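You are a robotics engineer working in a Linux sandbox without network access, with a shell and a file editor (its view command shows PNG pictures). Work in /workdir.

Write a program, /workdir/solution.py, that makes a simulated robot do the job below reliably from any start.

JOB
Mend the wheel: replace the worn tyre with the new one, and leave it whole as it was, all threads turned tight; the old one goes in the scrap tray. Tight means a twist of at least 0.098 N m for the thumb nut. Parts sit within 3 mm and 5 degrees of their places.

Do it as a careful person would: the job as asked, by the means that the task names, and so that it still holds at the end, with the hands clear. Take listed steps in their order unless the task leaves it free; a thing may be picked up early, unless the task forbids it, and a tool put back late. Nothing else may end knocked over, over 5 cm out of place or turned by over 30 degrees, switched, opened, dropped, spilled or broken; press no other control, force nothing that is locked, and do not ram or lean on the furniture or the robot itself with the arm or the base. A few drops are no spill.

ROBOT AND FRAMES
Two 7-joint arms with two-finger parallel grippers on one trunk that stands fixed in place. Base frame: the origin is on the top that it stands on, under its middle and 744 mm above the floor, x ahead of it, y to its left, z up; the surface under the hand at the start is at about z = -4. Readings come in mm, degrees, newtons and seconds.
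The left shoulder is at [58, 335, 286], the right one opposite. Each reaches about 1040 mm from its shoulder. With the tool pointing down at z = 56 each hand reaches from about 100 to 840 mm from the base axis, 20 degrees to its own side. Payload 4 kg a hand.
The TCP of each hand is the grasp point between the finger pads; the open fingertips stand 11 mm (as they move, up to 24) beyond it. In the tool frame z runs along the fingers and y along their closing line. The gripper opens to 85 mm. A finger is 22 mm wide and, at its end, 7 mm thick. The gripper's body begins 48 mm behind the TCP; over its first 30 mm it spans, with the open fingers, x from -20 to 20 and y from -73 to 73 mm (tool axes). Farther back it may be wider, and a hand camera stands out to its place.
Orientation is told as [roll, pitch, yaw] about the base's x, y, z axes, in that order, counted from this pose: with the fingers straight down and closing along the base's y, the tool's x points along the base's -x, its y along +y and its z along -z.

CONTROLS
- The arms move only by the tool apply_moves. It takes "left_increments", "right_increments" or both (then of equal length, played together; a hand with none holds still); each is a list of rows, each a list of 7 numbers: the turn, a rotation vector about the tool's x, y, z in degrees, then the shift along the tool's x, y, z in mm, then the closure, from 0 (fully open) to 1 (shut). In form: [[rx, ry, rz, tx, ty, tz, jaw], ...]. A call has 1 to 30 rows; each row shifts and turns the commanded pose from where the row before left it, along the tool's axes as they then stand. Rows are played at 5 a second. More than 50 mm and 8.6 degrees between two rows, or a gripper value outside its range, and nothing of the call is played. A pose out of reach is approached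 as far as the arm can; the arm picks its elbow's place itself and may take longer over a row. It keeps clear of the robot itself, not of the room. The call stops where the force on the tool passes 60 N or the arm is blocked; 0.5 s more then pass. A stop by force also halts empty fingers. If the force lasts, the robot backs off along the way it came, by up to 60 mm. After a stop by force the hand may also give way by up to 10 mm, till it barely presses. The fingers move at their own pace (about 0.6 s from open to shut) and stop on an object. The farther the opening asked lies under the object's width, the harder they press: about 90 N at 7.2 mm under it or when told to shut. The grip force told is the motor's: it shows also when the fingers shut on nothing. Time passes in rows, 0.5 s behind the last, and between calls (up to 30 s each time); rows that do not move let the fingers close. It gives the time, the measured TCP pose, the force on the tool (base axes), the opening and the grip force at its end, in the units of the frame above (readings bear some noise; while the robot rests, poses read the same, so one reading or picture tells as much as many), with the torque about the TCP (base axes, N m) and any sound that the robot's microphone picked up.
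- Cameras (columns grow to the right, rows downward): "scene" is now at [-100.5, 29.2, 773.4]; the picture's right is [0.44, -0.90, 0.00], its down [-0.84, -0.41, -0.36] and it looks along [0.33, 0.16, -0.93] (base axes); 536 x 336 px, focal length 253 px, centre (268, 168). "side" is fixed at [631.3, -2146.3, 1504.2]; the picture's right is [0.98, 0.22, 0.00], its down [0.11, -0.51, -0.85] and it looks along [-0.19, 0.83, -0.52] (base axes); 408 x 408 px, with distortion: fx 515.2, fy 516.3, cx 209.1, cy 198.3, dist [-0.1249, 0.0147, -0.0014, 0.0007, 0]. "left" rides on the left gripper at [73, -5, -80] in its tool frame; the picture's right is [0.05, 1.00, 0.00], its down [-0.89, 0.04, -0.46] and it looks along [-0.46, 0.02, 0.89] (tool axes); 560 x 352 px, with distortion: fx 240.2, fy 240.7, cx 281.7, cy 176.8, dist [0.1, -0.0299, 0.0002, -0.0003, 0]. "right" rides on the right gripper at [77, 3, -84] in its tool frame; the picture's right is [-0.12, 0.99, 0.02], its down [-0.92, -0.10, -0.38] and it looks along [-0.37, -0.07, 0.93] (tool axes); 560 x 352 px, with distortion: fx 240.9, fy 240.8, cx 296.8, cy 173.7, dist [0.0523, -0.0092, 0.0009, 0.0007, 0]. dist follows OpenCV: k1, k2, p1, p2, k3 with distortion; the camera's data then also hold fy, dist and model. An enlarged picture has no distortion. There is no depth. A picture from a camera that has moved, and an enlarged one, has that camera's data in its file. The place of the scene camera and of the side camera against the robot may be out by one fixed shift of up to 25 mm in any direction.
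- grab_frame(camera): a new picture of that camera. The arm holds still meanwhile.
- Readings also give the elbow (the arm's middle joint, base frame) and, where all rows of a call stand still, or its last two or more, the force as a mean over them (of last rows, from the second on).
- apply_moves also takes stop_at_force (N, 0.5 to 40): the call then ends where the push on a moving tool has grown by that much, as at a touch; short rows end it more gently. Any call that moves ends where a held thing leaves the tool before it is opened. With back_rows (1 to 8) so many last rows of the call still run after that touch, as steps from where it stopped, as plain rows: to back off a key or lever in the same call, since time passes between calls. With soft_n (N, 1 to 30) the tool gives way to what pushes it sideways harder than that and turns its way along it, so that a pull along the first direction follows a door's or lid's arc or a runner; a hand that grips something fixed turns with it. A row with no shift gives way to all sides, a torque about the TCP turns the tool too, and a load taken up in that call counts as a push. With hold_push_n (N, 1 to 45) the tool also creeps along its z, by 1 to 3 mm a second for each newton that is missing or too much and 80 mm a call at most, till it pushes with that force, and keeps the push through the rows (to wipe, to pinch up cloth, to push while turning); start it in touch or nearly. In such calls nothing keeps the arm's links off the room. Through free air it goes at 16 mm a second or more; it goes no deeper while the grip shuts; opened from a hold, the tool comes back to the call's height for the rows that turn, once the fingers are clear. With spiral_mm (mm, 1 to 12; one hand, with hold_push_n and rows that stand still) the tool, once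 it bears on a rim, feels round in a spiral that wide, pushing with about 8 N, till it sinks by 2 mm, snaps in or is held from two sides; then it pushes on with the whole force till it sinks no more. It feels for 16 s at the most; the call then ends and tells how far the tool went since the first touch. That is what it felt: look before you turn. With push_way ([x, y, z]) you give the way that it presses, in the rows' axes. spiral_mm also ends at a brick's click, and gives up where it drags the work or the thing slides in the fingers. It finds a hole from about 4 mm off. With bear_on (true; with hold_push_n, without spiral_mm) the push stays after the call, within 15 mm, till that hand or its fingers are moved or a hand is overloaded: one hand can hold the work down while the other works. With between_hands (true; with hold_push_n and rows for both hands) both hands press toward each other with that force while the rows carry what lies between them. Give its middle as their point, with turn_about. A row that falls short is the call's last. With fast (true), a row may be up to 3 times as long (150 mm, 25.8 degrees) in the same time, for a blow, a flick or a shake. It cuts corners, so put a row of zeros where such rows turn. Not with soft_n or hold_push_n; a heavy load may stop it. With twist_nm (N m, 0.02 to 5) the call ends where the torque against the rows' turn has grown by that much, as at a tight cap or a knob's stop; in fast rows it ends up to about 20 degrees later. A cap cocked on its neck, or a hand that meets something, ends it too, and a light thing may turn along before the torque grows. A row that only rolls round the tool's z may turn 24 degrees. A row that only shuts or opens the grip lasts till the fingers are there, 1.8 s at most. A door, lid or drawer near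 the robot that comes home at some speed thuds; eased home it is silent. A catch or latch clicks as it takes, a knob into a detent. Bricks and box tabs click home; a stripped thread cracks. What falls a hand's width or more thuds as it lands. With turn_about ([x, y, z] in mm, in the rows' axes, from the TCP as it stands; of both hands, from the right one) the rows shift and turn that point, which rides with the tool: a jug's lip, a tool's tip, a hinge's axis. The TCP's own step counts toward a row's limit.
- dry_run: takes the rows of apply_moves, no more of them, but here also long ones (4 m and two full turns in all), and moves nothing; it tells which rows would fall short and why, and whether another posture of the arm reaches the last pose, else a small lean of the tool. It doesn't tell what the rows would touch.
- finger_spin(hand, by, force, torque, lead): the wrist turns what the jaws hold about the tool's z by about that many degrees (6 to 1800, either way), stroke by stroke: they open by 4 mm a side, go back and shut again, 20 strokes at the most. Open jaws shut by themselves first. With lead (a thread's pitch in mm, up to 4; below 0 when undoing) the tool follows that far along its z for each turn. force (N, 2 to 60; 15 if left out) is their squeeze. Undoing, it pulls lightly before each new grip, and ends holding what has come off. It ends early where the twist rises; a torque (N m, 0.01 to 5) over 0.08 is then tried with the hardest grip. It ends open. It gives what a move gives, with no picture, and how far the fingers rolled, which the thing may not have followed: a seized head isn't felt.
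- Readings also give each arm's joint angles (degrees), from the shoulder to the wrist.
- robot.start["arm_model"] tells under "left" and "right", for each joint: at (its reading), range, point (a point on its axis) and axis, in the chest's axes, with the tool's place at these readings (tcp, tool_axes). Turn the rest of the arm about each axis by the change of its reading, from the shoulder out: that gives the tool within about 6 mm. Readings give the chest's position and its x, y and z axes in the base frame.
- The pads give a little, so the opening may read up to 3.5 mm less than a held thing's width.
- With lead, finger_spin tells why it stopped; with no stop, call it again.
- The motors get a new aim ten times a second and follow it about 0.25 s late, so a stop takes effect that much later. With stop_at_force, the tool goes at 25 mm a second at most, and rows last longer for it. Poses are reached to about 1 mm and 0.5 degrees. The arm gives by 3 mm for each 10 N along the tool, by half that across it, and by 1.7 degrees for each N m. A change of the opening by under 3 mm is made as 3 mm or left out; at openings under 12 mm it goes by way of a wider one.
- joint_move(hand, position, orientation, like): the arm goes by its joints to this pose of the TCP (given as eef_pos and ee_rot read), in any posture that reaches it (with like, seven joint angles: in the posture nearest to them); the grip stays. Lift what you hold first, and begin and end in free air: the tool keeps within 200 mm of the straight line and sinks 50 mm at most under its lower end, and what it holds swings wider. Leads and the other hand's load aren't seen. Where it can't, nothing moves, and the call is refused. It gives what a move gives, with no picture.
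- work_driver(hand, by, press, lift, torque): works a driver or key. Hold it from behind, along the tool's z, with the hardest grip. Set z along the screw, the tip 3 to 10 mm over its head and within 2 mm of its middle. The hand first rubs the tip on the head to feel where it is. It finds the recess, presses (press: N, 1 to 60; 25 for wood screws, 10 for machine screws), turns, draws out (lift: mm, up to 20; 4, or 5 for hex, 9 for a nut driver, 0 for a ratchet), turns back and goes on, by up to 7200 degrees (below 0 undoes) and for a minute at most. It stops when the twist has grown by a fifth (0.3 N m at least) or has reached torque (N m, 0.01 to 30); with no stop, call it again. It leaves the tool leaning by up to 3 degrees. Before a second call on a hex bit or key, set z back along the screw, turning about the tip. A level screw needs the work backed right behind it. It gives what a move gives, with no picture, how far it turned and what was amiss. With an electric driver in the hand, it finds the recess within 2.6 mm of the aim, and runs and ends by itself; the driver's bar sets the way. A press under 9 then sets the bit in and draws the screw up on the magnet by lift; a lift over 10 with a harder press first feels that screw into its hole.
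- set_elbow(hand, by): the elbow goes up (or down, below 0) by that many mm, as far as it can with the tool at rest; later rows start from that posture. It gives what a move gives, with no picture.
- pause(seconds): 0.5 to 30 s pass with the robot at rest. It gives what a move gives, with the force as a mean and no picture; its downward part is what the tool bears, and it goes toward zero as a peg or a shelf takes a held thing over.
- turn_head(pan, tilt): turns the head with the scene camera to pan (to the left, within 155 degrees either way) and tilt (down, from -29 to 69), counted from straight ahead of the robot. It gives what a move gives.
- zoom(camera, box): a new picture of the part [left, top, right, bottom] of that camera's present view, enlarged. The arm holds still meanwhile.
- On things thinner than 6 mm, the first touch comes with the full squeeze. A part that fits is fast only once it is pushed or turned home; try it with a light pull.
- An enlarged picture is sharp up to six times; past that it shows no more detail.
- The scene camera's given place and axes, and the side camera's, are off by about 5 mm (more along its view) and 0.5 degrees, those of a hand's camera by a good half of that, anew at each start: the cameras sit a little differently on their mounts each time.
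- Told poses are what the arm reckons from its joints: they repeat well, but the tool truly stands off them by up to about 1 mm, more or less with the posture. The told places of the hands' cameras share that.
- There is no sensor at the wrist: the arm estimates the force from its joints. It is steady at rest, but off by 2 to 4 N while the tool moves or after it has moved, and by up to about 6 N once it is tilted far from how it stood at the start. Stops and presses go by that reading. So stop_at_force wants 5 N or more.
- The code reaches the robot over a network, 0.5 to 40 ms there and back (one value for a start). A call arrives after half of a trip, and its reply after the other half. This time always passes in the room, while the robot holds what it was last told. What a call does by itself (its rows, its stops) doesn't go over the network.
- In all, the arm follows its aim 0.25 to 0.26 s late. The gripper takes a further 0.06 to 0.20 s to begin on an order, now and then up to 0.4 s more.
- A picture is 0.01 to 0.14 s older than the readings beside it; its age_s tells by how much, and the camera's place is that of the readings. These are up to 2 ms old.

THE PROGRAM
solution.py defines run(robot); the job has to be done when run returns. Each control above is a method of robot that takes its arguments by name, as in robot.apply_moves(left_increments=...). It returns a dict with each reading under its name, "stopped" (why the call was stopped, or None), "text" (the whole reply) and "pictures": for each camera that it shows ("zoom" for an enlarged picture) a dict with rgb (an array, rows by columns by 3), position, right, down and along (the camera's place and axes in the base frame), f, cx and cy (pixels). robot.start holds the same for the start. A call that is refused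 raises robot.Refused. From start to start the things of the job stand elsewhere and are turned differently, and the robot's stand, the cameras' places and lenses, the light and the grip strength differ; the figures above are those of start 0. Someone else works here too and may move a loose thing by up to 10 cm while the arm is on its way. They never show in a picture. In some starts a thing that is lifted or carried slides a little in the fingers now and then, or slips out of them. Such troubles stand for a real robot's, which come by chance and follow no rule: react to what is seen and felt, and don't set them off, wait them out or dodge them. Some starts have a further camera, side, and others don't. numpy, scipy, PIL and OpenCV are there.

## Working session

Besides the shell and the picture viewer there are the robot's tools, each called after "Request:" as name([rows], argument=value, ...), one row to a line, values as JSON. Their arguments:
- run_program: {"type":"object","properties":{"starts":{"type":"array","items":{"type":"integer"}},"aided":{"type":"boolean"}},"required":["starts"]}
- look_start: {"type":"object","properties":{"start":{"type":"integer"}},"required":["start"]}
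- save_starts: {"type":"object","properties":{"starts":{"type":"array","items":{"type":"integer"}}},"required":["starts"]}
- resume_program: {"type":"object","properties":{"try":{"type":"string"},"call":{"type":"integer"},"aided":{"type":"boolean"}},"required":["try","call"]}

Start 0 reads:
t: 0.0
left_eef_pos: [463.9, 601.8, 299.1]
left_ee_rot: [0.0, -0.1, 0.0]
left_contact_force: [0.0, 0.0, 0.0]
left_torque: [0.0, 0.0, 0.0]
left_opening: 85.2
left_gripper_force: 0.1
left_joint angles: [-16.7, 26.0, 28.1, 76.6, -12.1, 80.3, -135.6]
left_elbow: [238.0, 390.0, 663.1]
right_eef_pos: [375.5, 24.4, 288.0]
right_ee_rot: [0.0, 0.0, 0.0]
right_contact_force: [0.0, 0.0, 0.0]
right_torque: [0.0, 0.0, 0.0]
right_opening: 85.2
right_gripper_force: 0.0
right_joint angles: [48.3, 23.6, 0.2, 80.0, -0.1, 76.4, 131.9]
right_elbow: [176.1, -208.1, 671.2]
chest position: [0.0, 0.1, 285.9]
chest axes: [[1.0, 0.0, 0.0], [0.0, 1.0, 0.0], [0.0, 0.0, 1.0]]
head pan, tilt: [26.1, 68.8]
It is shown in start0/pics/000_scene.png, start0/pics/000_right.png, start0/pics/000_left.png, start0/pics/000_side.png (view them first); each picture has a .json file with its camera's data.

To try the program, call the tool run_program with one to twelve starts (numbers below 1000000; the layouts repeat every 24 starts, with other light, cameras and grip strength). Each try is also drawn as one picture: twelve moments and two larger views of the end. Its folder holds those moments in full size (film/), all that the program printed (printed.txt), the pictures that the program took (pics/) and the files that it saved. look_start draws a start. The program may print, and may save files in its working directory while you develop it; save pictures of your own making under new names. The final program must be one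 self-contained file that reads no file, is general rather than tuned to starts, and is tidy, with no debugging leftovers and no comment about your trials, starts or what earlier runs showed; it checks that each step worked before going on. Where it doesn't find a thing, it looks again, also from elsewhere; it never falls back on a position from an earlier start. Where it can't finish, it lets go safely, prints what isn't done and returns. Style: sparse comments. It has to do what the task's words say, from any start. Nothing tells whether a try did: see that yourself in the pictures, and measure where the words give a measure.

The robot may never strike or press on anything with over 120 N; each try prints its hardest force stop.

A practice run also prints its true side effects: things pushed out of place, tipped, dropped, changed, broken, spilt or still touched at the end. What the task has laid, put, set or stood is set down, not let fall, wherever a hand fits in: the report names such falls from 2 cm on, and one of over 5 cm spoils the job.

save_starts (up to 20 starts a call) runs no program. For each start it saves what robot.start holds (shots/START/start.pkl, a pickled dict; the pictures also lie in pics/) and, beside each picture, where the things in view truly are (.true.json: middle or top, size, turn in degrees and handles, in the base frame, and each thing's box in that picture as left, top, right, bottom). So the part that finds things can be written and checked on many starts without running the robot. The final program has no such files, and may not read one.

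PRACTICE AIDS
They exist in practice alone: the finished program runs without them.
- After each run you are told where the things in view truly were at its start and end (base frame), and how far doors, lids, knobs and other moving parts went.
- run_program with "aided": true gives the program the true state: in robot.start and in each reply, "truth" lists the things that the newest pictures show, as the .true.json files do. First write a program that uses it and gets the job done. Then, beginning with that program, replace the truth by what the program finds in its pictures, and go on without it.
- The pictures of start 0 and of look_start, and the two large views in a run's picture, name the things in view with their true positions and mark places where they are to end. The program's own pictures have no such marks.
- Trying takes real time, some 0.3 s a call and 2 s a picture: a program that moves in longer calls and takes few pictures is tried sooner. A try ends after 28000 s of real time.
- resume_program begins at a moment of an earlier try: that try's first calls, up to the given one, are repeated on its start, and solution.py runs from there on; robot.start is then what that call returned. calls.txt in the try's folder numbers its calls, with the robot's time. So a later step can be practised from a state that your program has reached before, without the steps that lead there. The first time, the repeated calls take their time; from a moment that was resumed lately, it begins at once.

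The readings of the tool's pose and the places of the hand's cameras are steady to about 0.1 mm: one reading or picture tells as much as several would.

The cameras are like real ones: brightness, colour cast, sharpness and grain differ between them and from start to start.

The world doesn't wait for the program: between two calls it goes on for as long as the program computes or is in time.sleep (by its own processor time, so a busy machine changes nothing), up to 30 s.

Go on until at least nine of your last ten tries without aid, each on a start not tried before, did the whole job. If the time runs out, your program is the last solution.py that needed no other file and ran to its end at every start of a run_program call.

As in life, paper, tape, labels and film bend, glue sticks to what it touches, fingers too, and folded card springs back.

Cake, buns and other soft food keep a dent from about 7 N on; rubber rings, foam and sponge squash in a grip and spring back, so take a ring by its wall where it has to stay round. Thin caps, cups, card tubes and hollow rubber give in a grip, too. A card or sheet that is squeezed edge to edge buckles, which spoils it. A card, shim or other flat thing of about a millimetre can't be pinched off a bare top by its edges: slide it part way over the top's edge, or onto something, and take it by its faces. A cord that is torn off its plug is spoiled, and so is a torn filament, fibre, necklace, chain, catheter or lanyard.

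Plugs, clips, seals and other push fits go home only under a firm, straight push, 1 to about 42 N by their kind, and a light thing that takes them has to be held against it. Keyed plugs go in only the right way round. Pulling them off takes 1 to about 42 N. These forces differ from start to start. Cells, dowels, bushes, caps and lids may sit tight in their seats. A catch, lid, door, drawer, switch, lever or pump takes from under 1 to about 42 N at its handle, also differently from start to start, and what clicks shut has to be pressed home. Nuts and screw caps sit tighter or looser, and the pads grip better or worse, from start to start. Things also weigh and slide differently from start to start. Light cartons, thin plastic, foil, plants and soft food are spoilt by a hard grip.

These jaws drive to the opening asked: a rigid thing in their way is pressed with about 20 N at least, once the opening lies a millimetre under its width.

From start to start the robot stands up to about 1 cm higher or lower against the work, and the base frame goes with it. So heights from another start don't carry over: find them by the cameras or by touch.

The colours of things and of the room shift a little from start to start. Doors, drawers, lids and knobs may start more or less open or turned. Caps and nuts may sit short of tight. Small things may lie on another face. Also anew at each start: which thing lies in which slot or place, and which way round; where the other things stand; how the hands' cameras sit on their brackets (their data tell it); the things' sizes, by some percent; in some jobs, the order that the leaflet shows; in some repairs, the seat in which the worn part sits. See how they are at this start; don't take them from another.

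```bash
cd /workdir; ls -laR . | head -50; cat start0/pics/*.json; nproc; free -g; python3 -c "import cv2, scipy, numpy; print(cv2.__version__, scipy.__version__, numpy.__version__)"
```

```text
.:
total 16
drwxr-xr-x  4 agent agent 4096 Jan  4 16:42 .
drwxr-xr-x 22 root  root  4096 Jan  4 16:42 ..
drwxr-xr-x  2 agent agent 4096 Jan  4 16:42 pics
drwxr-xr-x  3 agent agent 4096 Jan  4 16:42 start0

./pics:
total 8
drwxr-xr-x 2 agent agent 4096 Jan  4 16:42 .
drwxr-xr-x 4 agent agent 4096 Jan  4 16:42 ..

./start0:
total 12
drwxr-xr-x 3 agent agent 4096 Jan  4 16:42 .
drwxr-xr-x 4 agent agent 4096 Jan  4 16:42 ..
drwxr-xr-x 2 agent agent 4096 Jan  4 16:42 pics

./start0/pics:
total 984
drwxr-xr-x 2 agent agent   4096 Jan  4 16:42 .
drwxr-xr-x 3 agent agent   4096 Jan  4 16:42 ..
-rw-r--r-- 1 agent agent    270 Jan  1  1970 000_left.json
-rw-r--r-- 1 agent agent 219164 Jan  1  1970 000_left.png
-rw-r--r-- 1 agent agent    274 Jan  1  1970 000_right.json
-rw-r--r-- 1 agent agent 239761 Jan  1  1970 000_right.png
-rw-r--r-- 1 agent agent    194 Jan  1  1970 000_scene.json
-rw-r--r-- 1 agent agent 282366 Jan  1  1970 000_scene.png
-rw-r--r-- 1 agent agent    276 Jan  1  1970 000_side.json
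-rw-r--r-- 1 agent agent 234679 Jan  1  1970 000_side.png
{"position": [390.2, 596.7, 380.2], "right": [-0.0461, 0.9989, -0.0004], "down": [0.8843, 0.041, 0.4651], "along": [0.4646, 0.0212, -0.8852], "f": 240.2, "cx": 281.7, "cy": 176.8, "fy": 240.7, "dist": [0.1, -0.0299, 0.0002, -0.0003, 0], "model": "radial", "age_s": 0.05}{"position": [299.8, 27.1, 371.3], "right": [0.1216, 0.9924, -0.0212], "down": [0.9198, -0.1047, 0.3782], "along": [0.3731, -0.0654, -0.9255], "f": 240.9, "cx": 296.8, "cy": 173.7, "fy": 240.8, "dist": [0.0523, -0.0092, 0.0009, 0.0007, 0], "model": "radial", "age_s": 0.026}{"position": [-100.5, 29.2, 773.4], "right": [0.4407, -0.8976, 0.0], "down": [-0.8366, -0.4108, -0.3624], "along": [0.3253, 0.1597, -0.932], "f": 253.0, "cx": 268.0, "cy": 168.0, "age_s": 0.032}{"position": [631.3, -2146.3, 1504.2], "right": [0.9758, 0.2188, 0.0], "down": [0.1137, -0.5072, -0.8543], "along": [-0.1869, 0.8336, -0.5197], "f": 515.2, "cx": 209.1, "cy": 198.3, "fy": 516.3, "dist": [-0.1249, 0.0147, -0.0014, 0.0007, 0], "model": "radial", "age_s": 0.043}2
               total        used        free      shared  buff/cache   available
Mem:               3           0           3           0           0           3
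Swap:              0           0           0
4.12.0 1.16.1 2.3.5
```

View /workdir/start0/pics/000_scene.png

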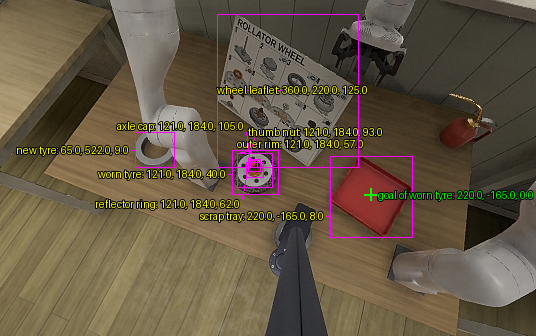

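View /workdir/start0/pics/000_right.png

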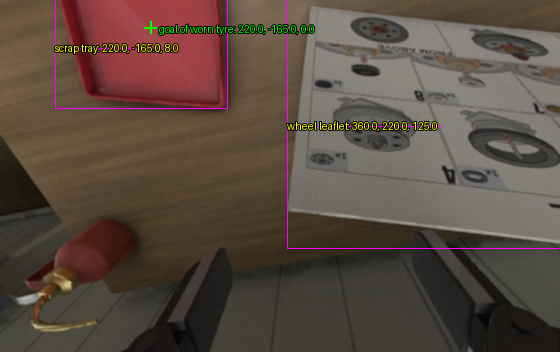

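View /workdir/start0/pics/000_left.png

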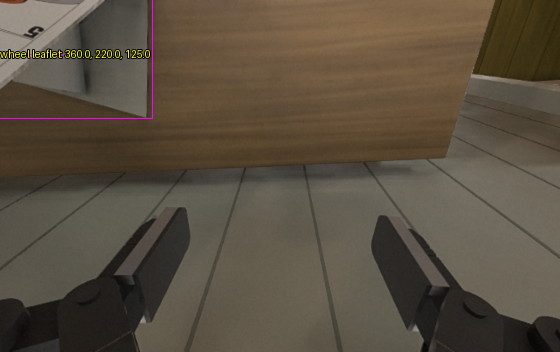

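View /workdir/start0/pics/000_side.png

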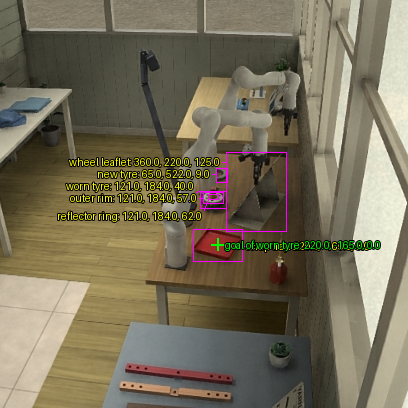

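Request:
save_starts(starts=[0,1,2,3,4,5,6,7,8,9,10,11])

```text
shots/0: start.pkl, pics/000_scene.true.json, pics/000_right.true.json, pics/000_left.true.json, pics/000_side.true.json
shots/1: start.pkl, pics/000_scene.true.json, pics/000_right.true.json, pics/000_left.true.json, pics/000_side.true.json
shots/2: start.pkl, pics/000_scene.true.json, pics/000_right.true.json, pics/000_left.true.json, pics/000_side.true.json
shots/3: start.pkl, pics/000_scene.true.json, pics/000_right.true.json, pics/000_left.true.json
shots/4: start.pkl, pics/000_scene.true.json, pics/000_right.true.json, pics/000_left.true.json, pics/000_side.true.json
shots/5: start.pkl, pics/000_scene.true.json, pics/000_right.true.json, pics/000_left.true.json, pics/000_side.true.json
shots/6: start.pkl, pics/000_scene.true.json, pics/000_right.true.json, pics/000_left.true.json, pics/000_side.true.json
shots/7: start.pkl, pics/000_scene.true.json, pics/000_right.true.json, pics/000_left.true.json
shots/8: start.pkl, pics/000_scene.true.json, pics/000_right.true.json, pics/000_left.true.json
shots/9: start.pkl, pics/000_scene.true.json, pics/000_right.true.json, pics/000_left.true.json
shots/10: start.pkl, pics/000_scene.true.json, pics/000_right.true.json, pics/000_left.true.json
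shots/11: start.pkl, pics/000_scene.true.json, pics/000_right.true.json, pics/000_left.true.json, pics/000_side.true.json
```

```bash
cd /workdir; ls shots/0/pics; cat shots/0/pics/000_scene.true.json; echo; python3 -c "
import pickle
d=pickle.load(open('shots/0/start.pkl','rb'))
for k,v in d.items():
    if k!='pictures': print(k, ':', v)
for k,v in d['pictures'].items(): print(k, {a:b for a,b in v.items() if a!='rgb'})
"
```

```text
000_left.json
000_left.png
000_left.true.json
000_right.json
000_right.png
000_right.true.json
000_scene.json
000_scene.png
000_scene.true.json
000_side.json
000_side.png
000_side.true.json
{"time_s": 0.0, "things": [{"name": "new tyre", "centre": [65.0, 522.0, 9.0], "size": [142.0, 142.0, 24.0], "yaw": -50.0, "tilt": 0, "foot_top_z": [-4.0, 21.0], "box": [135, 132, 174, 167]}, {"name": "outer rim", "centre": [121.0, 184.0, 57.0], "size": [106.0, 106.0, 29.0], "yaw": -84.0, "tilt": 0, "foot_top_z": [42.0, 71.0], "box": [237, 153, 272, 187]}, {"name": "reflector ring", "centre": [121.0, 184.0, 62.0], "size": [48.0, 48.0, 11.0], "yaw": -84.0, "tilt": 0, "foot_top_z": [56.0, 67.0], "box": [246, 162, 263, 177]}, {"name": "thumb nut", "centre": [121.0, 184.0, 93.0], "size": [32.0, 32.0, 10.0], "yaw": 150.0, "tilt": 0, "foot_top_z": [88.0, 98.0], "box": [248, 159, 260, 171]}, {"name": "axle cap", "centre": [121.0, 184.0, 105.0], "size": [19.0, 19.0, 14.0], "yaw": -84.0, "tilt": 0, "foot_top_z": [98.0, 112.0], "box": [250, 160, 257, 167]}, {"name": "worn tyre", "centre": [121.0, 184.0, 40.0], "size": [142.0, 142.0, 24.0], "yaw": -84.0, "tilt": 0, "foot_top_z": [28.0, 52.0], "box": [232, 150, 278, 194]}, {"name": "scrap tray", "top": [220.0, -165.0, 0.0], "size": [177.0, 177.0], "yaw": -101.0}, {"name": "wheel leaflet", "centre": [360.0, 220.0, 125.0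], "size": [407.0, 187.0, 257.0], "yaw": -104.0, "tilt": 0, "foot_top_z": [-4.0, 253.0], "box": [217, 14, 358, 167]}, {"name": "scrap tray", "centre": [220.0, -165.0, 8.0], "size": [186.0, 186.0, 23.0], "yaw": -101.0, "tilt": 0, "foot_top_z": [-4.0, 20.0], "box": [330, 156, 412, 237]}]}
stopped : None
text : t: 0.0
left_eef_pos: [463.9, 601.8, 299.1]
left_ee_rot: [0.0, -0.1, 0.0]
left_contact_force: [0.0, 0.0, 0.0]
left_torque: [0.0, 0.0, 0.0]
left_opening: 85.2
left_gripper_force: 0.1
left_joint angles: [-16.7, 26.0, 28.1, 76.6, -12.1, 80.3, -135.6]
left_elbow: [238.0, 390.0, 663.1]
right_eef_pos: [375.5, 24.4, 288.0]
right_ee_rot: [0.0, 0.0, 0.0]
right_contact_force: [0.0, 0.0, 0.0]
right_torque: [0.0, 0.0, 0.0]
right_opening: 85.2
right_gripper_force: 0.0
right_joint angles: [48.3, 23.6, 0.2, 80.0, -0.1, 76.4, 131.9]
right_elbow: [176.1, -208.1, 671.2]
chest position: [0.0, 0.1, 285.9]
chest axes: [[1.0, 0.0, 0.0], [0.0, 1.0, 0.0], [0.0, 0.0, 1.0]]
head pan, tilt: [26.1, 68.8]
t : 0.0
left_eef_pos : [463.9, 601.8, 299.1]
left_ee_rot : [0.0, -0.1, 0.0]
left_contact_force : [0.0, 0.0, 0.0]
left_torque : [0.0, 0.0, 0.0]
left_opening : 85.2
left_gripper_force : 0.1
left_joint angles : [-16.7, 26.0, 28.1, 76.6, -12.1, 80.3, -135.6]
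left_elbow : [238.0, 390.0, 663.1]
right_eef_pos : [375.5, 24.4, 288.0]
right_ee_rot : [0.0, 0.0, 0.0]
right_contact_force : [0.0, 0.0, 0.0]
right_torque : [0.0, 0.0, 0.0]
right_opening : 85.2
right_gripper_force : 0.0
right_joint angles : [48.3, 23.6, 0.2, 80.0, -0.1, 76.4, 131.9]
right_elbow : [176.1, -208.1, 671.2]
chest position : [0.0, 0.1, 285.9]
chest axes : [[1.0, 0.0, 0.0], [0.0, 1.0, 0.0], [0.0, 0.0, 1.0]]
head pan, tilt : [26.1, 68.8]
arm_model : {'left': {'at': [-16.69, 26.02, 28.1, 76.58, -12.13, 80.27, -135.63], 'range': [[-175.0, 175.0], [-126.0, 126.0], [-175.0, 175.0], [2.0, 145.0], [-175.0, 175.0], [-117.0, 117.0], [-175.0, 175.0]], 'point': [[60.0, 330.0, -128.3], [58.5, 335.1, 0.0], [145.0, 367.8, 189.1], [237.7, 389.7, 376.8], [388.7, 528.8, 340.5], [463.4, 601.7, 322.7], [463.8, 601.7, 155.3]], 'axis': [[0.0, 0.0, -1.0], [-0.2872, 0.9579, 0.0], [0.4203, 0.126, 0.8986], [-0.6588, 0.7233, 0.2067], [0.7045, 0.6896, -0.1679], [-0.6996, 0.7146, -0.0004], [0.0012, 0.0006, -1.0]], 'slides': [False, False, False, False, False, False, False], 'tcp': [463.9, 601.8, 13.2], 'tool_axes': [[-1.0, -0.0005, -0.0012], [-0.0005, 1.0, 0.0006], [0.0012, 0.0006, -1.0]]}, 'right': {'at': [48.26, 23.63, 0.17, 79.98, -0.07, 76.37, 131.91], 'range': [[-175.0, 175.0], [-126.0, 126.0], [-175.0, 175.0], [2.0, 145.0], [-175.0, 175.0], [-117.0, 117.0], [-175.0, 175.0]], 'point': [[60.0, -330.0, -128.3], [64.0, -333.6, 0.0], [124.9, -274.9, 192.8], [176.3, -207.7, 385.5], [306.9, -52.7, 336.5], [375.5, 24.0, 311.5], [375.4, 24.2, 144.1]], 'axis': [[0.0, 0.0, 1.0], [-0.7462, 0.6657, 0.0], [-0.2669, -0.2991, -0.9161], [-0.7443, 0.6678, -0.0012], [-0.6493, -0.7233, 0.2353], [-0.7441, 0.668, 0.0001], [-0.0002, -0.0004, 1.0]], 'slides': [False, False, False, False, False, False, False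], 'tcp': [375.5, 24.3, 2.0], 'tool_axes': [[-1.0, 0.0, -0.0002], [0.0, 1.0, 0.0004], [0.0002, 0.0004, -1.0]]}}
scene {'position': array([-100.5,   29.2,  773.4]), 'right': array([ 0.4407, -0.8976,  0.    ]), 'down': array([-0.8366, -0.4108, -0.3624]), 'along': array([ 0.3253,  0.1597, -0.932 ]), 'f': 253.0, 'cx': 268.0, 'cy': 168.0, 'age_s': 0.032}
right {'position': array([299.8,  27.1, 371.3]), 'right': array([ 0.1216,  0.9924, -0.0212]), 'down': array([ 0.9198, -0.1047,  0.3782]), 'along': array([ 0.3731, -0.0654, -0.9255]), 'f': 240.9, 'cx': 296.8, 'cy': 173.7, 'fy': 240.8, 'dist': array([ 0.0523, -0.0092,  0.0009,  0.0007,  0.    ]), 'model': 'radial', 'age_s': 0.026}
left {'position': array([390.2, 596.7, 380.2]), 'right': array([-4.610e-02,  9.989e-01, -4.000e-04]), 'down': array([0.8843, 0.041 , 0.4651]), 'along': array([ 0.4646,  0.0212, -0.8852]), 'f': 240.2, 'cx': 281.7, 'cy': 176.8, 'fy': 240.7, 'dist': array([ 0.1   , -0.0299,  0.0002, -0.0003,  0.    ]), 'model': 'radial', 'age_s': 0.05}
side {'position': array([  631.3, -2146.3,  1504.2]), 'right': array([0.9758, 0.2188, 0.    ]), 'down': array([ 0.1137, -0.5072, -0.8543]), 'along': array([-0.1869,  0.8336, -0.5197]), 'f': 515.2, 'cx': 209.1, 'cy': 198.3, 'fy': 516.3, 'dist': array([-0.1249,  0.0147, -0.0014,  0.0007,  0.    ]), 'model': 'radial', 'age_s': 0.043}
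```

Request:
save_starts(starts=[12,13,14,15,16,17,18,19,20,21,22,23])

```text
shots/12: start.pkl, pics/000_scene.true.json, pics/000_right.true.json, pics/000_left.true.json, pics/000_side.true.json
shots/13: start.pkl, pics/000_scene.true.json, pics/000_right.true.json, pics/000_left.true.json
shots/14: start.pkl, pics/000_scene.true.json, pics/000_right.true.json, pics/000_left.true.json
shots/15: start.pkl, pics/000_scene.true.json, pics/000_right.true.json, pics/000_left.true.json, pics/000_side.true.json
shots/16: start.pkl, pics/000_scene.true.json, pics/000_right.true.json, pics/000_left.true.json, pics/000_side.true.json
shots/17: start.pkl, pics/000_scene.true.json, pics/000_right.true.json, pics/000_left.true.json
shots/18: start.pkl, pics/000_scene.true.json, pics/000_right.true.json, pics/000_left.true.json, pics/000_side.true.json
shots/19: start.pkl, pics/000_scene.true.json, pics/000_right.true.json, pics/000_left.true.json
shots/20: start.pkl, pics/000_scene.true.json, pics/000_right.true.json, pics/000_left.true.json, pics/000_side.true.json
shots/21: start.pkl, pics/000_scene.true.json, pics/000_right.true.json, pics/000_left.true.json
shots/22: start.pkl, pics/000_scene.true.json, pics/000_right.true.json, pics/000_left.true.json, pics/000_side.true.json
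shots/23: start.pkl, pics/000_scene.true.json, pics/000_right.true.json, pics/000_left.true.json
```

```bash
cd /workdir; cat > ov.py <<'E'
import json,pickle,glob,numpy as np
from PIL import Image
for s in range(24):
    d=pickle.load(open(f'shots/{s}/start.pkl','rb'))
    th={}
    for f in glob.glob(f'shots/{s}/pics/*.true.json'):
        for t in json.load(open(f))['things']:
            if 'centre' in t: th[t['name']]=t
    print('==',s,d['left_eef_pos'],d['right_eef_pos'],d['head pan, tilt'],d['chest position'],d['pictures']['scene']['position'])
    for n in sorted(th):
        t=th[n];print('   ',n,t['centre'],t['size'],t['yaw'],t['tilt'],t['foot_top_z'])
for k in range(2):
    im=Image.new('RGB',(536*3,336*4))
    for i in range(12):
        im.paste(Image.open(f'shots/{k*12+i}/pics/000_scene.png'),(536*(i%3),336*(i//3)))
    im.save(f'ov{k}.png')
E
python3 ov.py
```

```text
== 0 [463.9, 601.8, 299.1] [375.5, 24.4, 288.0] [26.1, 68.8] [0.0, 0.1, 285.9] [-100.5   29.2  773.4]
    axle cap [121.0, 184.0, 105.0] [19.0, 19.0, 14.0] -84.0 0 [98.0, 112.0]
    new tyre [65.0, 522.0, 9.0] [142.0, 142.0, 24.0] -50.0 0 [-4.0, 21.0]
    outer rim [121.0, 184.0, 57.0] [106.0, 106.0, 29.0] -84.0 0 [42.0, 71.0]
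    reflector ring [121.0, 184.0, 62.0] [48.0, 48.0, 11.0] -84.0 0 [56.0, 67.0]
    scrap tray [220.0, -165.0, 8.0] [186.0, 186.0, 23.0] -101.0 0 [-4.0, 20.0]
    thumb nut [121.0, 184.0, 93.0] [32.0, 32.0, 10.0] 150.0 0 [88.0, 98.0]
    wheel leaflet [360.0, 220.0, 125.0] [407.0, 187.0, 257.0] -104.0 0 [-4.0, 253.0]
    worn tyre [121.0, 184.0, 40.0] [142.0, 142.0, 24.0] -84.0 0 [28.0, 52.0]
== 1 [416.8, 626.3, 321.9] [370.3, 64.7, 345.3] [18.0, 68.8] [0.1, -0.0, 285.8] [-97.   20.4 773.3]
    axle cap [52.0, 152.0, 104.0] [20.0, 20.0, 15.0] 134.0 0 [97.0, 112.0]
    new tyre [-164.0, 364.0, 3.0] [150.0, 150.0, 26.0] -96.0 0 [-10.0, 16.0]
    outer rim [52.0, 152.0, 54.0] [112.0, 112.0, 31.0] 134.0 0 [38.0, 69.0]
    reflector ring [52.0, 152.0, 59.0] [51.0, 51.0, 12.0] 134.0 0 [53.0, 65.0]
    scrap tray [345.0, -155.0, 2.0] [197.0, 197.0, 25.0] -172.0 0 [-10.0, 15.0]
    thumb nut [52.0, 152.0, 91.0] [33.0, 33.0, 11.0] 134.0 0 [86.0, 96.0]
    worn tyre [52.0, 152.0, 36.0] [150.0, 150.0, 26.0] 134.0 0 [24.0, 49.0]
== 2 [412.0, 473.1, 378.6] [373.7, -39.6, 298.2] [21.9, 68.8] [0.0, 0.1, 285.8] [-98.5  24.7 773.4]
    axle cap [155.0, 135.0, 110.0] [20.0, 20.0, 15.0] -96.0 0 [102.0, 117.0]
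    flanged bush [155.0, 135.0, 74.0] [36.0, 36.0, 16.0] -96.0 0 [66.0, 82.0]
    new tyre [259.0, 380.0, 7.0] [151.0, 151.0, 26.0] -27.0 0 [-5.0, 20.0]
    outer rim [155.0, 135.0, 59.0] [113.0, 113.0, 31.0] -96.0 0 [43.0, 74.0]
    reflector ring [155.0, 135.0, 64.0] [52.0, 52.0, 12.0] -96.0 0 [58.0, 70.0]
    scrap tray [235.0, -122.0, 7.0] [199.0, 199.0, 25.0] -139.0 0 [-5.0, 19.0]
    thumb nut [155.0, 135.0, 96.0] [34.0, 34.0, 11.0] -96.0 0 [91.0, 102.0]
    wheel leaflet [506.0, 16.0, 130.0] [430.0, 197.0, 272.0] -92.0 0 [-5.0, 266.0]
    worn tyre [155.0, 135.0, 41.0] [151.0, 151.0, 26.0] -96.0 0 [28.0, 54.0]
== 3 [416.3, 446.1, 302.2] [372.9, 47.8, 271.3] [23.9, 68.8] [0.1, -0.0, 285.8] [-99.4  26.9 773.3]
    axle cap [118.0, 191.0, 109.0] [19.0, 19.0, 14.0] 94.0 0 [102.0, 116.0]
    flanged bush [118.0, 191.0, 75.0] [34.0, 34.0, 15.0] 94.0 0 [67.0, 82.0]
    new tyre [161.0, -18.0, 11.0] [144.0, 144.0, 25.0] -60.0 0 [-1.0, 24.0]
    outer rim [118.0, 191.0, 60.0] [108.0, 108.0, 29.0] 94.0 0 [45.0, 75.0]
    reflector ring [118.0, 191.0, 65.0] [49.0, 49.0, 11.0] 94.0 0 [60.0, 71.0]
    scrap tray [111.0, 574.0, 11.0] [190.0, 190.0, 24.0] 89.0 0 [-1.0, 23.0]
    thumb nut [118.0, 191.0, 97.0] [32.0, 32.0, 10.0] -176.0 0 [91.0, 102.0]
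    worn tyre [118.0, 191.0, 44.0] [144.0, 144.0, 25.0] 94.0 0 [31.0, 56.0]
== 4 [458.2, -37.7, 396.5] [423.7, -551.1, 287.1] [15.7, 68.8] [0.1, 0.0, 285.7] [-96.2  18.  773.4]
    axle cap [104.0, -127.0, 104.0] [19.0, 19.0, 14.0] -45.0 0 [97.0, 111.0]
    flanged bush [104.0, -127.0, 70.0] [33.0, 33.0, 15.0] -45.0 0 [63.0, 78.0]
    new tyre [-153.0, 124.0, 8.0] [141.0, 141.0, 24.0] -125.0 0 [-4.0, 20.0]
    outer rim [104.0, -127.0, 56.0] [106.0, 106.0, 29.0] -45.0 0 [42.0, 70.0]
    reflector ring [104.0, -127.0, 61.0] [48.0, 48.0, 11.0] -45.0 0 [56.0, 67.0]
    scrap tray [265.0, -331.0, 8.0] [186.0, 186.0, 23.0] -51.0 0 [-4.0, 19.0]
    thumb nut [104.0, -127.0, 91.0] [32.0, 32.0, 10.0] -45.0 0 [86.0, 97.0]
    wheel leaflet [319.0, 83.0, 132.0] [429.0, 197.0, 271.0] -55.0 0 [-4.0, 267.0]
    worn tyre [104.0, -127.0, 40.0] [141.0, 141.0, 24.0] -45.0 0 [28.0, 52.0]
== 5 [542.3, -40.9, 318.2] [389.8, -562.6, 334.7] [-45.2, 58.4] [-0.2, 0.0, 285.8] [-101.3  -59.1  786.9]
    axle cap [273.0, -308.0, 106.0] [19.0, 19.0, 14.0] -40.0 0 [99.0, 113.0]
    flanged bush [273.0, -308.0, 72.0] [34.0, 34.0, 15.0] -40.0 0 [65.0, 80.0]
    new tyre [144.0, -106.0, 10.0] [142.0, 142.0, 24.0] 180.0 0 [-3.0, 22.0]
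    outer rim [273.0, -308.0, 58.0] [107.0, 107.0, 29.0] -40.0 0 [43.0, 72.0]
    reflector ring [273.0, -308.0, 63.0] [49.0, 49.0, 11.0] -40.0 0 [57.0, 68.0]
    scrap tray [478.0, -555.0, 9.0] [187.0, 187.0, 23.0] -44.0 0 [-3.0, 21.0]
    thumb nut [273.0, -308.0, 93.0] [32.0, 32.0, 10.0] -40.0 0 [88.0, 98.0]
    wheel leaflet [473.0, -67.0, 131.0] [423.0, 194.0, 267.0] -43.0 0 [-3.0, 264.0]
    worn tyre [273.0, -308.0, 41.0] [142.0, 142.0, 24.0] -40.0 0 [29.0, 53.0]
== 6 [539.5, 64.6, 328.7] [425.5, -338.6, 320.7] [-36.9, 68.8] [0.0, -0.0, 285.9] [-107.   -39.7  773.3]
    axle cap [164.0, -89.0, 100.0] [19.0, 19.0, 14.0] -83.0 0 [93.0, 107.0]
    new tyre [194.0, -483.0, 2.0] [144.0, 144.0, 25.0] 102.0 0 [-10.0, 15.0]
    oil can [566.0, -515.0, 76.0] [172.0, 80.0, 172.0] -124.0 0 [-10.0, 162.0]
    outer rim [164.0, -89.0, 51.0] [108.0, 108.0, 29.0] -83.0 0 [36.0, 66.0]
    reflector ring [164.0, -89.0, 56.0] [49.0, 49.0, 11.0] -83.0 0 [51.0, 62.0]
    thumb nut [164.0, -89.0, 87.0] [32.0, 32.0, 10.0] -83.0 0 [82.0, 92.0]
    wheel leaflet [427.0, -15.0, 113.0] [388.0, 178.0, 245.0] -85.0 0 [-10.0, 235.0]
    worn tyre [164.0, -89.0, 34.0] [144.0, 144.0, 25.0] -83.0 0 [22.0, 47.0]
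== 7 [391.2, 241.8, 369.3] [537.4, -80.5, 287.1] [13.9, 67.4] [0.0, 0.1, 285.7] [-93.4  16.4 774.9]
    axle cap [172.0, -2.0, 104.0] [19.0, 19.0, 14.0] 84.0 0 [97.0, 111.0]
    new tyre [269.0, -249.0, 7.0] [142.0, 142.0, 24.0] -59.0 0 [-5.0, 19.0]
    outer rim [172.0, -2.0, 55.0] [107.0, 107.0, 29.0] 84.0 0 [41.0, 70.0]
    reflector ring [172.0, -2.0, 60.0] [49.0, 49.0, 11.0] 84.0 0 [55.0, 66.0]
    scrap tray [227.0, 187.0, 6.0] [188.0, 188.0, 23.0] 61.0 0 [-5.0, 18.0]
    thumb nut [172.0, -2.0, 91.0] [32.0, 32.0, 10.0] 84.0 0 [86.0, 96.0]
    worn tyre [172.0, -2.0, 39.0] [142.0, 142.0, 24.0] 84.0 0 [27.0, 51.0]
== 8 [401.5, 481.2, 382.8] [375.8, 4.0, 387.9] [19.0, 65.0] [-0.0, -0.0, 285.7] [-91.2  23.6 778. ]
    axle cap [135.0, 173.0, 103.0] [19.0, 19.0, 14.0] -89.0 0 [96.0, 110.0]
    new tyre [249.0, 449.0, 7.0] [142.0, 142.0, 24.0] -63.0 0 [-5.0, 19.0]
    outer rim [135.0, 173.0, 55.0] [106.0, 106.0, 29.0] -89.0 0 [40.0, 69.0]
    reflector ring [135.0, 173.0, 60.0] [48.0, 48.0, 11.0] -89.0 0 [54.0, 65.0]
    scrap tray [276.0, -172.0, 6.0] [186.0, 186.0, 23.0] -88.0 0 [-5.0, 18.0]
    thumb nut [135.0, 173.0, 90.0] [32.0, 32.0, 10.0] -89.0 0 [85.0, 95.0]
    wheel leaflet [494.0, 75.0, 123.0] [405.0, 186.0, 256.0] -93.0 0 [-5.0, 251.0]
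    worn tyre [135.0, 173.0, 38.0] [142.0, 142.0, 24.0] -89.0 0 [26.0, 51.0]
== 9 [454.8, -68.1, 395.1] [436.1, -477.9, 293.5] [-43.2, 68.8] [0.1, -0.1, 285.7] [-111.7  -45.4  773.3]
    axle cap [87.0, -185.0, 103.0] [19.0, 19.0, 14.0] -94.0 0 [96.0, 110.0]
    new tyre [168.0, 28.0, 6.0] [143.0, 143.0, 25.0] -125.0 0 [-6.0, 18.0]
    oil can [375.0, -771.0, 90.0] [192.0, 82.0, 192.0] -136.0 0 [-6.0, 186.0]
    outer rim [87.0, -185.0, 54.0] [108.0, 108.0, 29.0] -94.0 0 [40.0, 69.0]
    reflector ring [87.0, -185.0, 60.0] [49.0, 49.0, 11.0] -94.0 0 [54.0, 65.0]
    thumb nut [87.0, -185.0, 90.0] [32.0, 32.0, 10.0] -94.0 0 [85.0, 95.0]
    wheel leaflet [407.0, -152.0, 121.0] [404.0, 185.0, 255.0] -81.0 0 [-6.0, 249.0]
    worn tyre [87.0, -185.0, 38.0] [143.0, 143.0, 25.0] -94.0 0 [26.0, 50.0]
== 10 [432.8, 453.6, 351.0] [376.2, 8.8, 351.1] [13.1, 61.6] [-0.0, 0.1, 285.8] [-83.6  17.8 782.4]
    axle cap [83.0, 145.0, 104.0] [19.0, 19.0, 14.0] -91.0 0 [97.0, 112.0]
    new tyre [180.0, 491.0, 6.0] [145.0, 145.0, 25.0] 127.0 0 [-7.0, 18.0]
    outer rim [83.0, 145.0, 55.0] [109.0, 109.0, 30.0] -91.0 0 [40.0, 70.0]
    reflector ring [83.0, 145.0, 60.0] [50.0, 50.0, 11.0] -91.0 0 [54.0, 66.0]
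    thumb nut [83.0, 145.0, 91.0] [32.0, 32.0, 11.0] -91.0 0 [86.0, 97.0]
    wheel leaflet [358.0, 72.0, 120.0] [402.0, 184.0, 254.0] -96.0 0 [-7.0, 247.0]
    worn tyre [83.0, 145.0, 38.0] [145.0, 145.0, 25.0] -91.0 0 [26.0, 51.0]
== 11 [536.5, -85.1, 269.4] [391.2, -490.3, 338.5] [-20.8, 60.8] [0.1, 0.1, 286.0] [-85.5 -28.2 783.6]
    new tyre [177.0, 48.0, 8.0] [146.0, 146.0, 25.0] 168.0 0 [-4.0, 20.0]
    oil can [571.0, -696.0, 96.0] [201.0, 84.0, 201.0] -145.0 0 [-4.0, 196.0]
    outer rim [176.0, -158.0, 57.0] [109.0, 109.0, 30.0] -84.0 0 [42.0, 72.0]
    reflector ring [176.0, -158.0, 63.0] [50.0, 50.0, 12.0] -84.0 0 [57.0, 68.0]
    scrap tray [280.0, -398.0, 8.0] [192.0, 192.0, 24.0] -77.0 0 [-4.0, 19.0]
    thumb nut [176.0, -158.0, 94.0] [33.0, 33.0, 11.0] -84.0 0 [89.0, 99.0]
    wheel leaflet [516.0, -162.0, 128.0] [419.0, 192.0, 265.0] -84.0 0 [-4.0, 260.0]
    worn tyre [176.0, -158.0, 41.0] [146.0, 146.0, 25.0] -84.0 0 [28.0, 53.0]
== 12 [454.7, -69.5, 403.6] [349.9, -520.1, 397.6] [-21.1, 67.4] [0.1, -0.0, 285.8] [-96.  -24.7 775. ]
    axle cap [161.0, -167.0, 111.0] [20.0, 20.0, 15.0] -93.0 0 [104.0, 118.0]
    flanged bush [161.0, -167.0, 75.0] [35.0, 35.0, 16.0] -93.0 0 [67.0, 83.0]
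    new tyre [160.0, 81.0, 9.0] [150.0, 150.0, 26.0] 68.0 0 [-4.0, 22.0]
    oil can [538.0, -646.0, 87.0] [181.0, 73.0, 181.0] -128.0 0 [-4.0, 178.0]
    outer rim [161.0, -167.0, 60.0] [112.0, 112.0, 31.0] -93.0 0 [45.0, 75.0]
    reflector ring [161.0, -167.0, 65.0] [51.0, 51.0, 12.0] -93.0 0 [59.0, 71.0]
    scrap tray [179.0, -516.0, 9.0] [197.0, 197.0, 25.0] -95.0 0 [-4.0, 21.0]
    thumb nut [161.0, -167.0, 98.0] [33.0, 33.0, 11.0] -93.0 0 [92.0, 103.0]
    wheel leaflet [455.0, -118.0, 129.0] [420.0, 193.0, 265.0] -94.0 0 [-4.0, 262.0]
    worn tyre [161.0, -167.0, 43.0] [150.0, 150.0, 26.0] -93.0 0 [30.0, 56.0]
== 13 [456.8, -51.1, 366.8] [377.7, -501.1, 372.2] [-17.4, 63.8] [-0.1, 0.0, 285.8] [-88.8 -22.3 779.4]
    axle cap [171.0, -48.0, 109.0] [19.0, 19.0, 14.0] -83.0 0 [101.0, 116.0]
    flanged bush [171.0, -48.0, 75.0] [34.0, 34.0, 15.0] -83.0 0 [67.0, 82.0]
    new tyre [149.0, 158.0, 12.0] [143.0, 143.0, 24.0] 23.0 0 [-1.0, 24.0]
    oil can [577.0, -487.0, 98.0] [198.0, 81.0, 198.0] -78.0 0 [-1.0, 197.0]
    outer rim [171.0, -48.0, 60.0] [107.0, 107.0, 29.0] -83.0 0 [45.0, 75.0]
    reflector ring [171.0, -48.0, 65.0] [49.0, 49.0, 11.0] -83.0 0 [59.0, 71.0]
    scrap tray [269.0, -346.0, 11.0] [188.0, 188.0, 23.0] -29.0 0 [-1.0, 23.0]
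    thumb nut [171.0, -48.0, 96.0] [32.0, 32.0, 10.0] -83.0 0 [91.0, 101.0]
    wheel leaflet [509.0, 59.0, 143.0] [454.0, 208.0, 287.0] -80.0 0 [-1.0, 286.0]
    worn tyre [171.0, -48.0, 44.0] [143.0, 143.0, 24.0] -83.0 0 [31.0, 56.0]
== 14 [356.8, 290.6, 397.6] [375.5, -27.5, 388.6] [31.7, 68.8] [-0.1, 0.1, 285.9] [-103.6   34.8  773.4]
    axle cap [142.0, 95.0, 106.0] [20.0, 20.0, 15.0] 89.0 0 [99.0, 114.0]
    new tyre [65.0, 489.0, 5.0] [149.0, 149.0, 26.0] -110.0 0 [-8.0, 18.0]
    outer rim [142.0, 95.0, 55.0] [112.0, 112.0, 30.0] 89.0 0 [40.0, 71.0]
    reflector ring [142.0, 95.0, 61.0] [51.0, 51.0, 12.0] 89.0 0 [55.0, 67.0]
    scrap tray [237.0, -110.0, 4.0] [196.0, 196.0, 25.0] 81.0 0 [-8.0, 17.0]
    thumb nut [142.0, 95.0, 93.0] [33.0, 33.0, 11.0] 89.0 0 [87.0, 98.0]
    worn tyre [142.0, 95.0, 38.0] [149.0, 149.0, 26.0] 89.0 0 [25.0, 51.0]
== 15 [363.2, 538.0, 399.0] [375.3, 31.9, 329.2] [23.6, 68.8] [-0.0, 0.0, 285.7] [-99.3  26.5 773.4]
    axle cap [199.0, 221.0, 107.0] [19.0, 19.0, 14.0] -96.0 0 [100.0, 114.0]
    axle spacer [199.0, 221.0, 85.0] [24.0, 24.0, 7.0] -96.0 0 [81.0, 88.0]
    flanged bush [199.0, 221.0, 73.0] [33.0, 33.0, 15.0] -96.0 0 [66.0, 81.0]
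    new tyre [245.0, -182.0, 11.0] [141.0, 141.0, 24.0] 2.0 0 [-1.0, 23.0]
    outer rim [199.0, 221.0, 59.0] [106.0, 106.0, 29.0] -96.0 0 [45.0, 73.0]
    reflector ring [199.0, 221.0, 64.0] [48.0, 48.0, 11.0] -96.0 0 [59.0, 70.0]
    scrap tray [212.0, 572.0, 11.0] [185.0, 185.0, 23.0] -122.0 0 [-1.0, 22.0]
    thumb nut [199.0, 221.0, 94.0] [32.0, 32.0, 10.0] -96.0 0 [89.0, 99.0]
    wheel leaflet [450.0, 188.0, 136.0] [432.0, 198.0, 273.0] -107.0 0 [-1.0, 272.0]
    worn tyre [199.0, 221.0, 43.0] [141.0, 141.0, 24.0] -96.0 0 [31.0, 55.0]
== 16 [459.4, 604.0, 296.4] [371.2, 62.5, 264.8] [28.8, 67.4] [-0.0, -0.0, 285.9] [-99.8  33.1 775.1]
    axle cap [195.0, 205.0, 102.0] [19.0, 19.0, 14.0] -96.0 0 [95.0, 110.0]
    flanged bush [195.0, 205.0, 68.0] [34.0, 34.0, 15.0] -96.0 0 [60.0, 76.0]
    new tyre [212.0, 512.0, 4.0] [145.0, 145.0, 25.0] -152.0 0 [-8.0, 16.0]
    outer rim [195.0, 205.0, 53.0] [109.0, 109.0, 30.0] -96.0 0 [38.0, 68.0]
    reflector ring [195.0, 205.0, 58.0] [50.0, 50.0, 11.0] -96.0 0 [53.0, 64.0]
    scrap tray [177.0, -16.0, 4.0] [191.0, 191.0, 24.0] -107.0 0 [-8.0, 15.0]
    thumb nut [195.0, 205.0, 89.0] [32.0, 32.0, 10.0] -96.0 0 [84.0, 95.0]
    wheel leaflet [472.0, 142.0, 122.0] [414.0, 190.0, 261.0] -89.0 0 [-8.0, 253.0]
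    worn tyre [195.0, 205.0, 36.0] [145.0, 145.0, 25.0] -96.0 0 [24.0, 49.0]
== 17 [456.9, -50.4, 376.6] [412.8, -560.1, 317.8] [-28.3, 68.9] [-0.1, 0.0, 285.7] [-101.8  -31.3  773.2]
    axle cap [66.0, -181.0, 113.0] [20.0, 20.0, 15.0] -95.0 0 [106.0, 121.0]
    new tyre [167.0, 109.0, 11.0] [150.0, 150.0, 26.0] 79.0 0 [-2.0, 24.0]
    oil can [432.0, -680.0, 94.0] [190.0, 73.0, 190.0] -80.0 0 [-2.0, 189.0]
    outer rim [66.0, -181.0, 62.0] [113.0, 113.0, 31.0] -95.0 0 [47.0, 77.0]
    reflector ring [66.0, -181.0, 68.0] [51.0, 51.0, 12.0] -95.0 0 [62.0, 73.0]
    scrap tray [108.0, -566.0, 11.0] [198.0, 198.0, 25.0] -137.0 0 [-2.0, 23.0]
    thumb nut [66.0, -181.0, 100.0] [34.0, 34.0, 11.0] 70.0 0 [95.0, 106.0]
    wheel leaflet [406.0, -225.0, 136.0] [435.0, 200.0, 275.0] -87.0 0 [-2.0, 273.0]
    worn tyre [66.0, -181.0, 45.0] [150.0, 150.0, 26.0] -95.0 0 [32.0, 58.0]
== 18 [363.8, 491.2, 383.8] [374.1, 32.4, 336.6] [21.4, 67.6] [0.1, 0.0, 286.0] [-96.4  25.  774.7]
    axle cap [154.0, 189.0, 108.0] [19.0, 19.0, 14.0] -85.0 0 [101.0, 115.0]
    flanged bush [154.0, 189.0, 73.0] [34.0, 34.0, 15.0] -85.0 0 [66.0, 81.0]
    new tyre [147.0, 502.0, 10.0] [144.0, 144.0, 25.0] -75.0 0 [-3.0, 22.0]
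    outer rim [154.0, 189.0, 59.0] [108.0, 108.0, 29.0] -85.0 0 [44.0, 73.0]
    reflector ring [154.0, 189.0, 64.0] [49.0, 49.0, 11.0] -85.0 0 [58.0, 69.0]
    scrap tray [263.0, -192.0, 9.0] [190.0, 190.0, 24.0] -73.0 0 [-3.0, 21.0]
    thumb nut [154.0, 189.0, 95.0] [32.0, 32.0, 10.0] -85.0 0 [90.0, 100.0]
    wheel leaflet [476.0, 243.0, 128.0] [414.0, 190.0, 261.0] -75.0 0 [-3.0, 259.0]
    worn tyre [154.0, 189.0, 42.0] [144.0, 144.0, 25.0] -85.0 0 [30.0, 54.0]
== 19 [429.0, 504.4, 375.2] [375.9, 7.0, 353.9] [17.6, 67.5] [0.0, -0.1, 285.7] [-94.8  20.8 774.9]
    axle cap [144.0, 159.0, 106.0] [19.0, 19.0, 15.0] -87.0 0 [99.0, 113.0]
    new tyre [190.0, 508.0, 6.0] [147.0, 147.0, 25.0] 86.0 0 [-7.0, 19.0]
    outer rim [144.0, 159.0, 56.0] [110.0, 110.0, 30.0] -87.0 0 [41.0, 71.0]
    reflector ring [144.0, 159.0, 61.0] [50.0, 50.0, 12.0] -87.0 0 [55.0, 67.0]
    scrap tray [268.0, -119.0, 6.0] [194.0, 194.0, 24.0] -40.0 0 [-7.0, 18.0]
    thumb nut [144.0, 159.0, 93.0] [33.0, 33.0, 11.0] -87.0 0 [87.0, 98.0]
    wheel leaflet [466.0, 300.0, 121.0] [402.0, 185.0, 254.0] -92.0 0 [-7.0, 248.0]
    worn tyre [144.0, 159.0, 39.0] [147.0, 147.0, 25.0] -87.0 0 [26.0, 52.0]
== 20 [536.8, -82.0, 309.2] [393.8, -487.5, 298.6] [-24.2, 69.6] [0.0, -0.1, 285.8] [-101.   -26.6  772.4]
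    axle cap [177.0, -202.0, 102.0] [19.0, 19.0, 14.0] -90.0 0 [95.0, 109.0]
    flanged bush [177.0, -202.0, 68.0] [34.0, 34.0, 15.0] -90.0 0 [60.0, 75.0]
    new tyre [157.0, -474.0, 4.0] [145.0, 145.0, 25.0] -177.0 0 [-8.0, 16.0]
    oil can [530.0, -691.0, 79.0] [175.0, 76.0, 175.0] -91.0 0 [-8.0, 167.0]
    outer rim [177.0, -202.0, 53.0] [108.0, 108.0, 30.0] -90.0 0 [38.0, 68.0]
    reflector ring [177.0, -202.0, 58.0] [49.0, 49.0, 11.0] -90.0 0 [53.0, 64.0]
    thumb nut [177.0, -202.0, 89.0] [32.0, 32.0, 10.0] -90.0 0 [84.0, 95.0]
    wheel leaflet [518.0, -163.0, 134.0] [450.0, 206.0, 284.0] -84.0 0 [-8.0, 276.0]
    worn tyre [177.0, -202.0, 36.0] [145.0, 145.0, 25.0] -90.0 0 [24.0, 49.0]
== 21 [535.5, -91.9, 301.2] [429.8, -506.3, 354.4] [-31.5, 64.2] [-0.2, -0.1, 285.9] [-96.8 -38.6 778.9]
    axle cap [147.0, -189.0, 108.0] [19.0, 19.0, 15.0] -95.0 0 [101.0, 116.0]
    new tyre [216.0, -14.0, 8.0] [148.0, 148.0, 25.0] -138.0 0 [-5.0, 21.0]
    oil can [443.0, -710.0, 93.0] [194.0, 76.0, 195.0] -123.0 0 [-5.0, 190.0]
    outer rim [147.0, -189.0, 58.0] [111.0, 111.0, 30.0] -95.0 0 [43.0, 73.0]
    reflector ring [147.0, -189.0, 63.0] [51.0, 51.0, 12.0] -95.0 0 [58.0, 69.0]
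    scrap tray [192.0, -557.0, 7.0] [195.0, 195.0, 24.0] -151.0 0 [-5.0, 20.0]
    thumb nut [147.0, -189.0, 96.0] [33.0, 33.0, 11.0] 70.0 0 [90.0, 101.0]
    wheel leaflet [494.0, -272.0, 129.0] [423.0, 194.0, 267.0] -92.0 0 [-5.0, 262.0]
    worn tyre [147.0, -189.0, 41.0] [148.0, 148.0, 25.0] -95.0 0 [28.0, 54.0]
== 22 [453.7, -73.5, 376.2] [432.0, -454.8, 342.9] [-39.4, 68.8] [-0.1, 0.1, 285.7] [-108.8  -42.1  773.4]
    axle cap [121.0, -156.0, 110.0] [19.0, 19.0, 14.0] -96.0 0 [102.0, 117.0]
    new tyre [85.0, -515.0, 10.0] [146.0, 146.0, 25.0] 98.0 0 [-2.0, 23.0]
    oil can [408.0, -703.0, 98.0] [201.0, 84.0, 201.0] -153.0 0 [-2.0, 199.0]
    outer rim [121.0, -156.0, 60.0] [110.0, 110.0, 30.0] -96.0 0 [45.0, 75.0]
    reflector ring [121.0, -156.0, 65.0] [50.0, 50.0, 12.0] -96.0 0 [59.0, 71.0]
    thumb nut [121.0, -156.0, 97.0] [33.0, 33.0, 11.0] 108.0 0 [92.0, 102.0]
    wheel leaflet [411.0, -275.0, 133.0] [429.0, 197.0, 271.0] -93.0 0 [-2.0, 269.0]
    worn tyre [121.0, -156.0, 43.0] [146.0, 146.0, 25.0] -96.0 0 [30.0, 55.0]
== 23 [383.2, 519.9, 324.9] [376.2, 1.4, 294.7] [21.2, 63.7] [-0.1, -0.2, 285.9] [-90.2  27.1 779.5]
    axle cap [192.0, 222.0, 103.0] [19.0, 19.0, 14.0] -96.0 0 [96.0, 110.0]
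    flanged bush [192.0, 222.0, 69.0] [34.0, 34.0, 15.0] -96.0 0 [61.0, 76.0]
    new tyre [466.0, 481.0, 6.0] [142.0, 142.0, 24.0] -124.0 0 [-6.0, 19.0]
    oil can [515.0, -306.0, 89.0] [188.0, 77.0, 188.0] -160.0 0 [-6.0, 183.0]
    outer rim [192.0, 222.0, 54.0] [106.0, 106.0, 29.0] -96.0 0 [40.0, 69.0]
    reflector ring [192.0, 222.0, 60.0] [48.0, 48.0, 11.0] -96.0 0 [54.0, 65.0]
    scrap tray [180.0, -43.0, 6.0] [186.0, 186.0, 23.0] -106.0 0 [-6.0, 18.0]
    thumb nut [192.0, 222.0, 90.0] [32.0, 32.0, 10.0] -96.0 0 [85.0, 95.0]
    wheel leaflet [439.0, 111.0, 126.0] [417.0, 191.0, 264.0] -93.0 0 [-6.0, 258.0]
    worn tyre [192.0, 222.0, 38.0] [142.0, 142.0, 24.0] -96.0 0 [26.0, 50.0]
```

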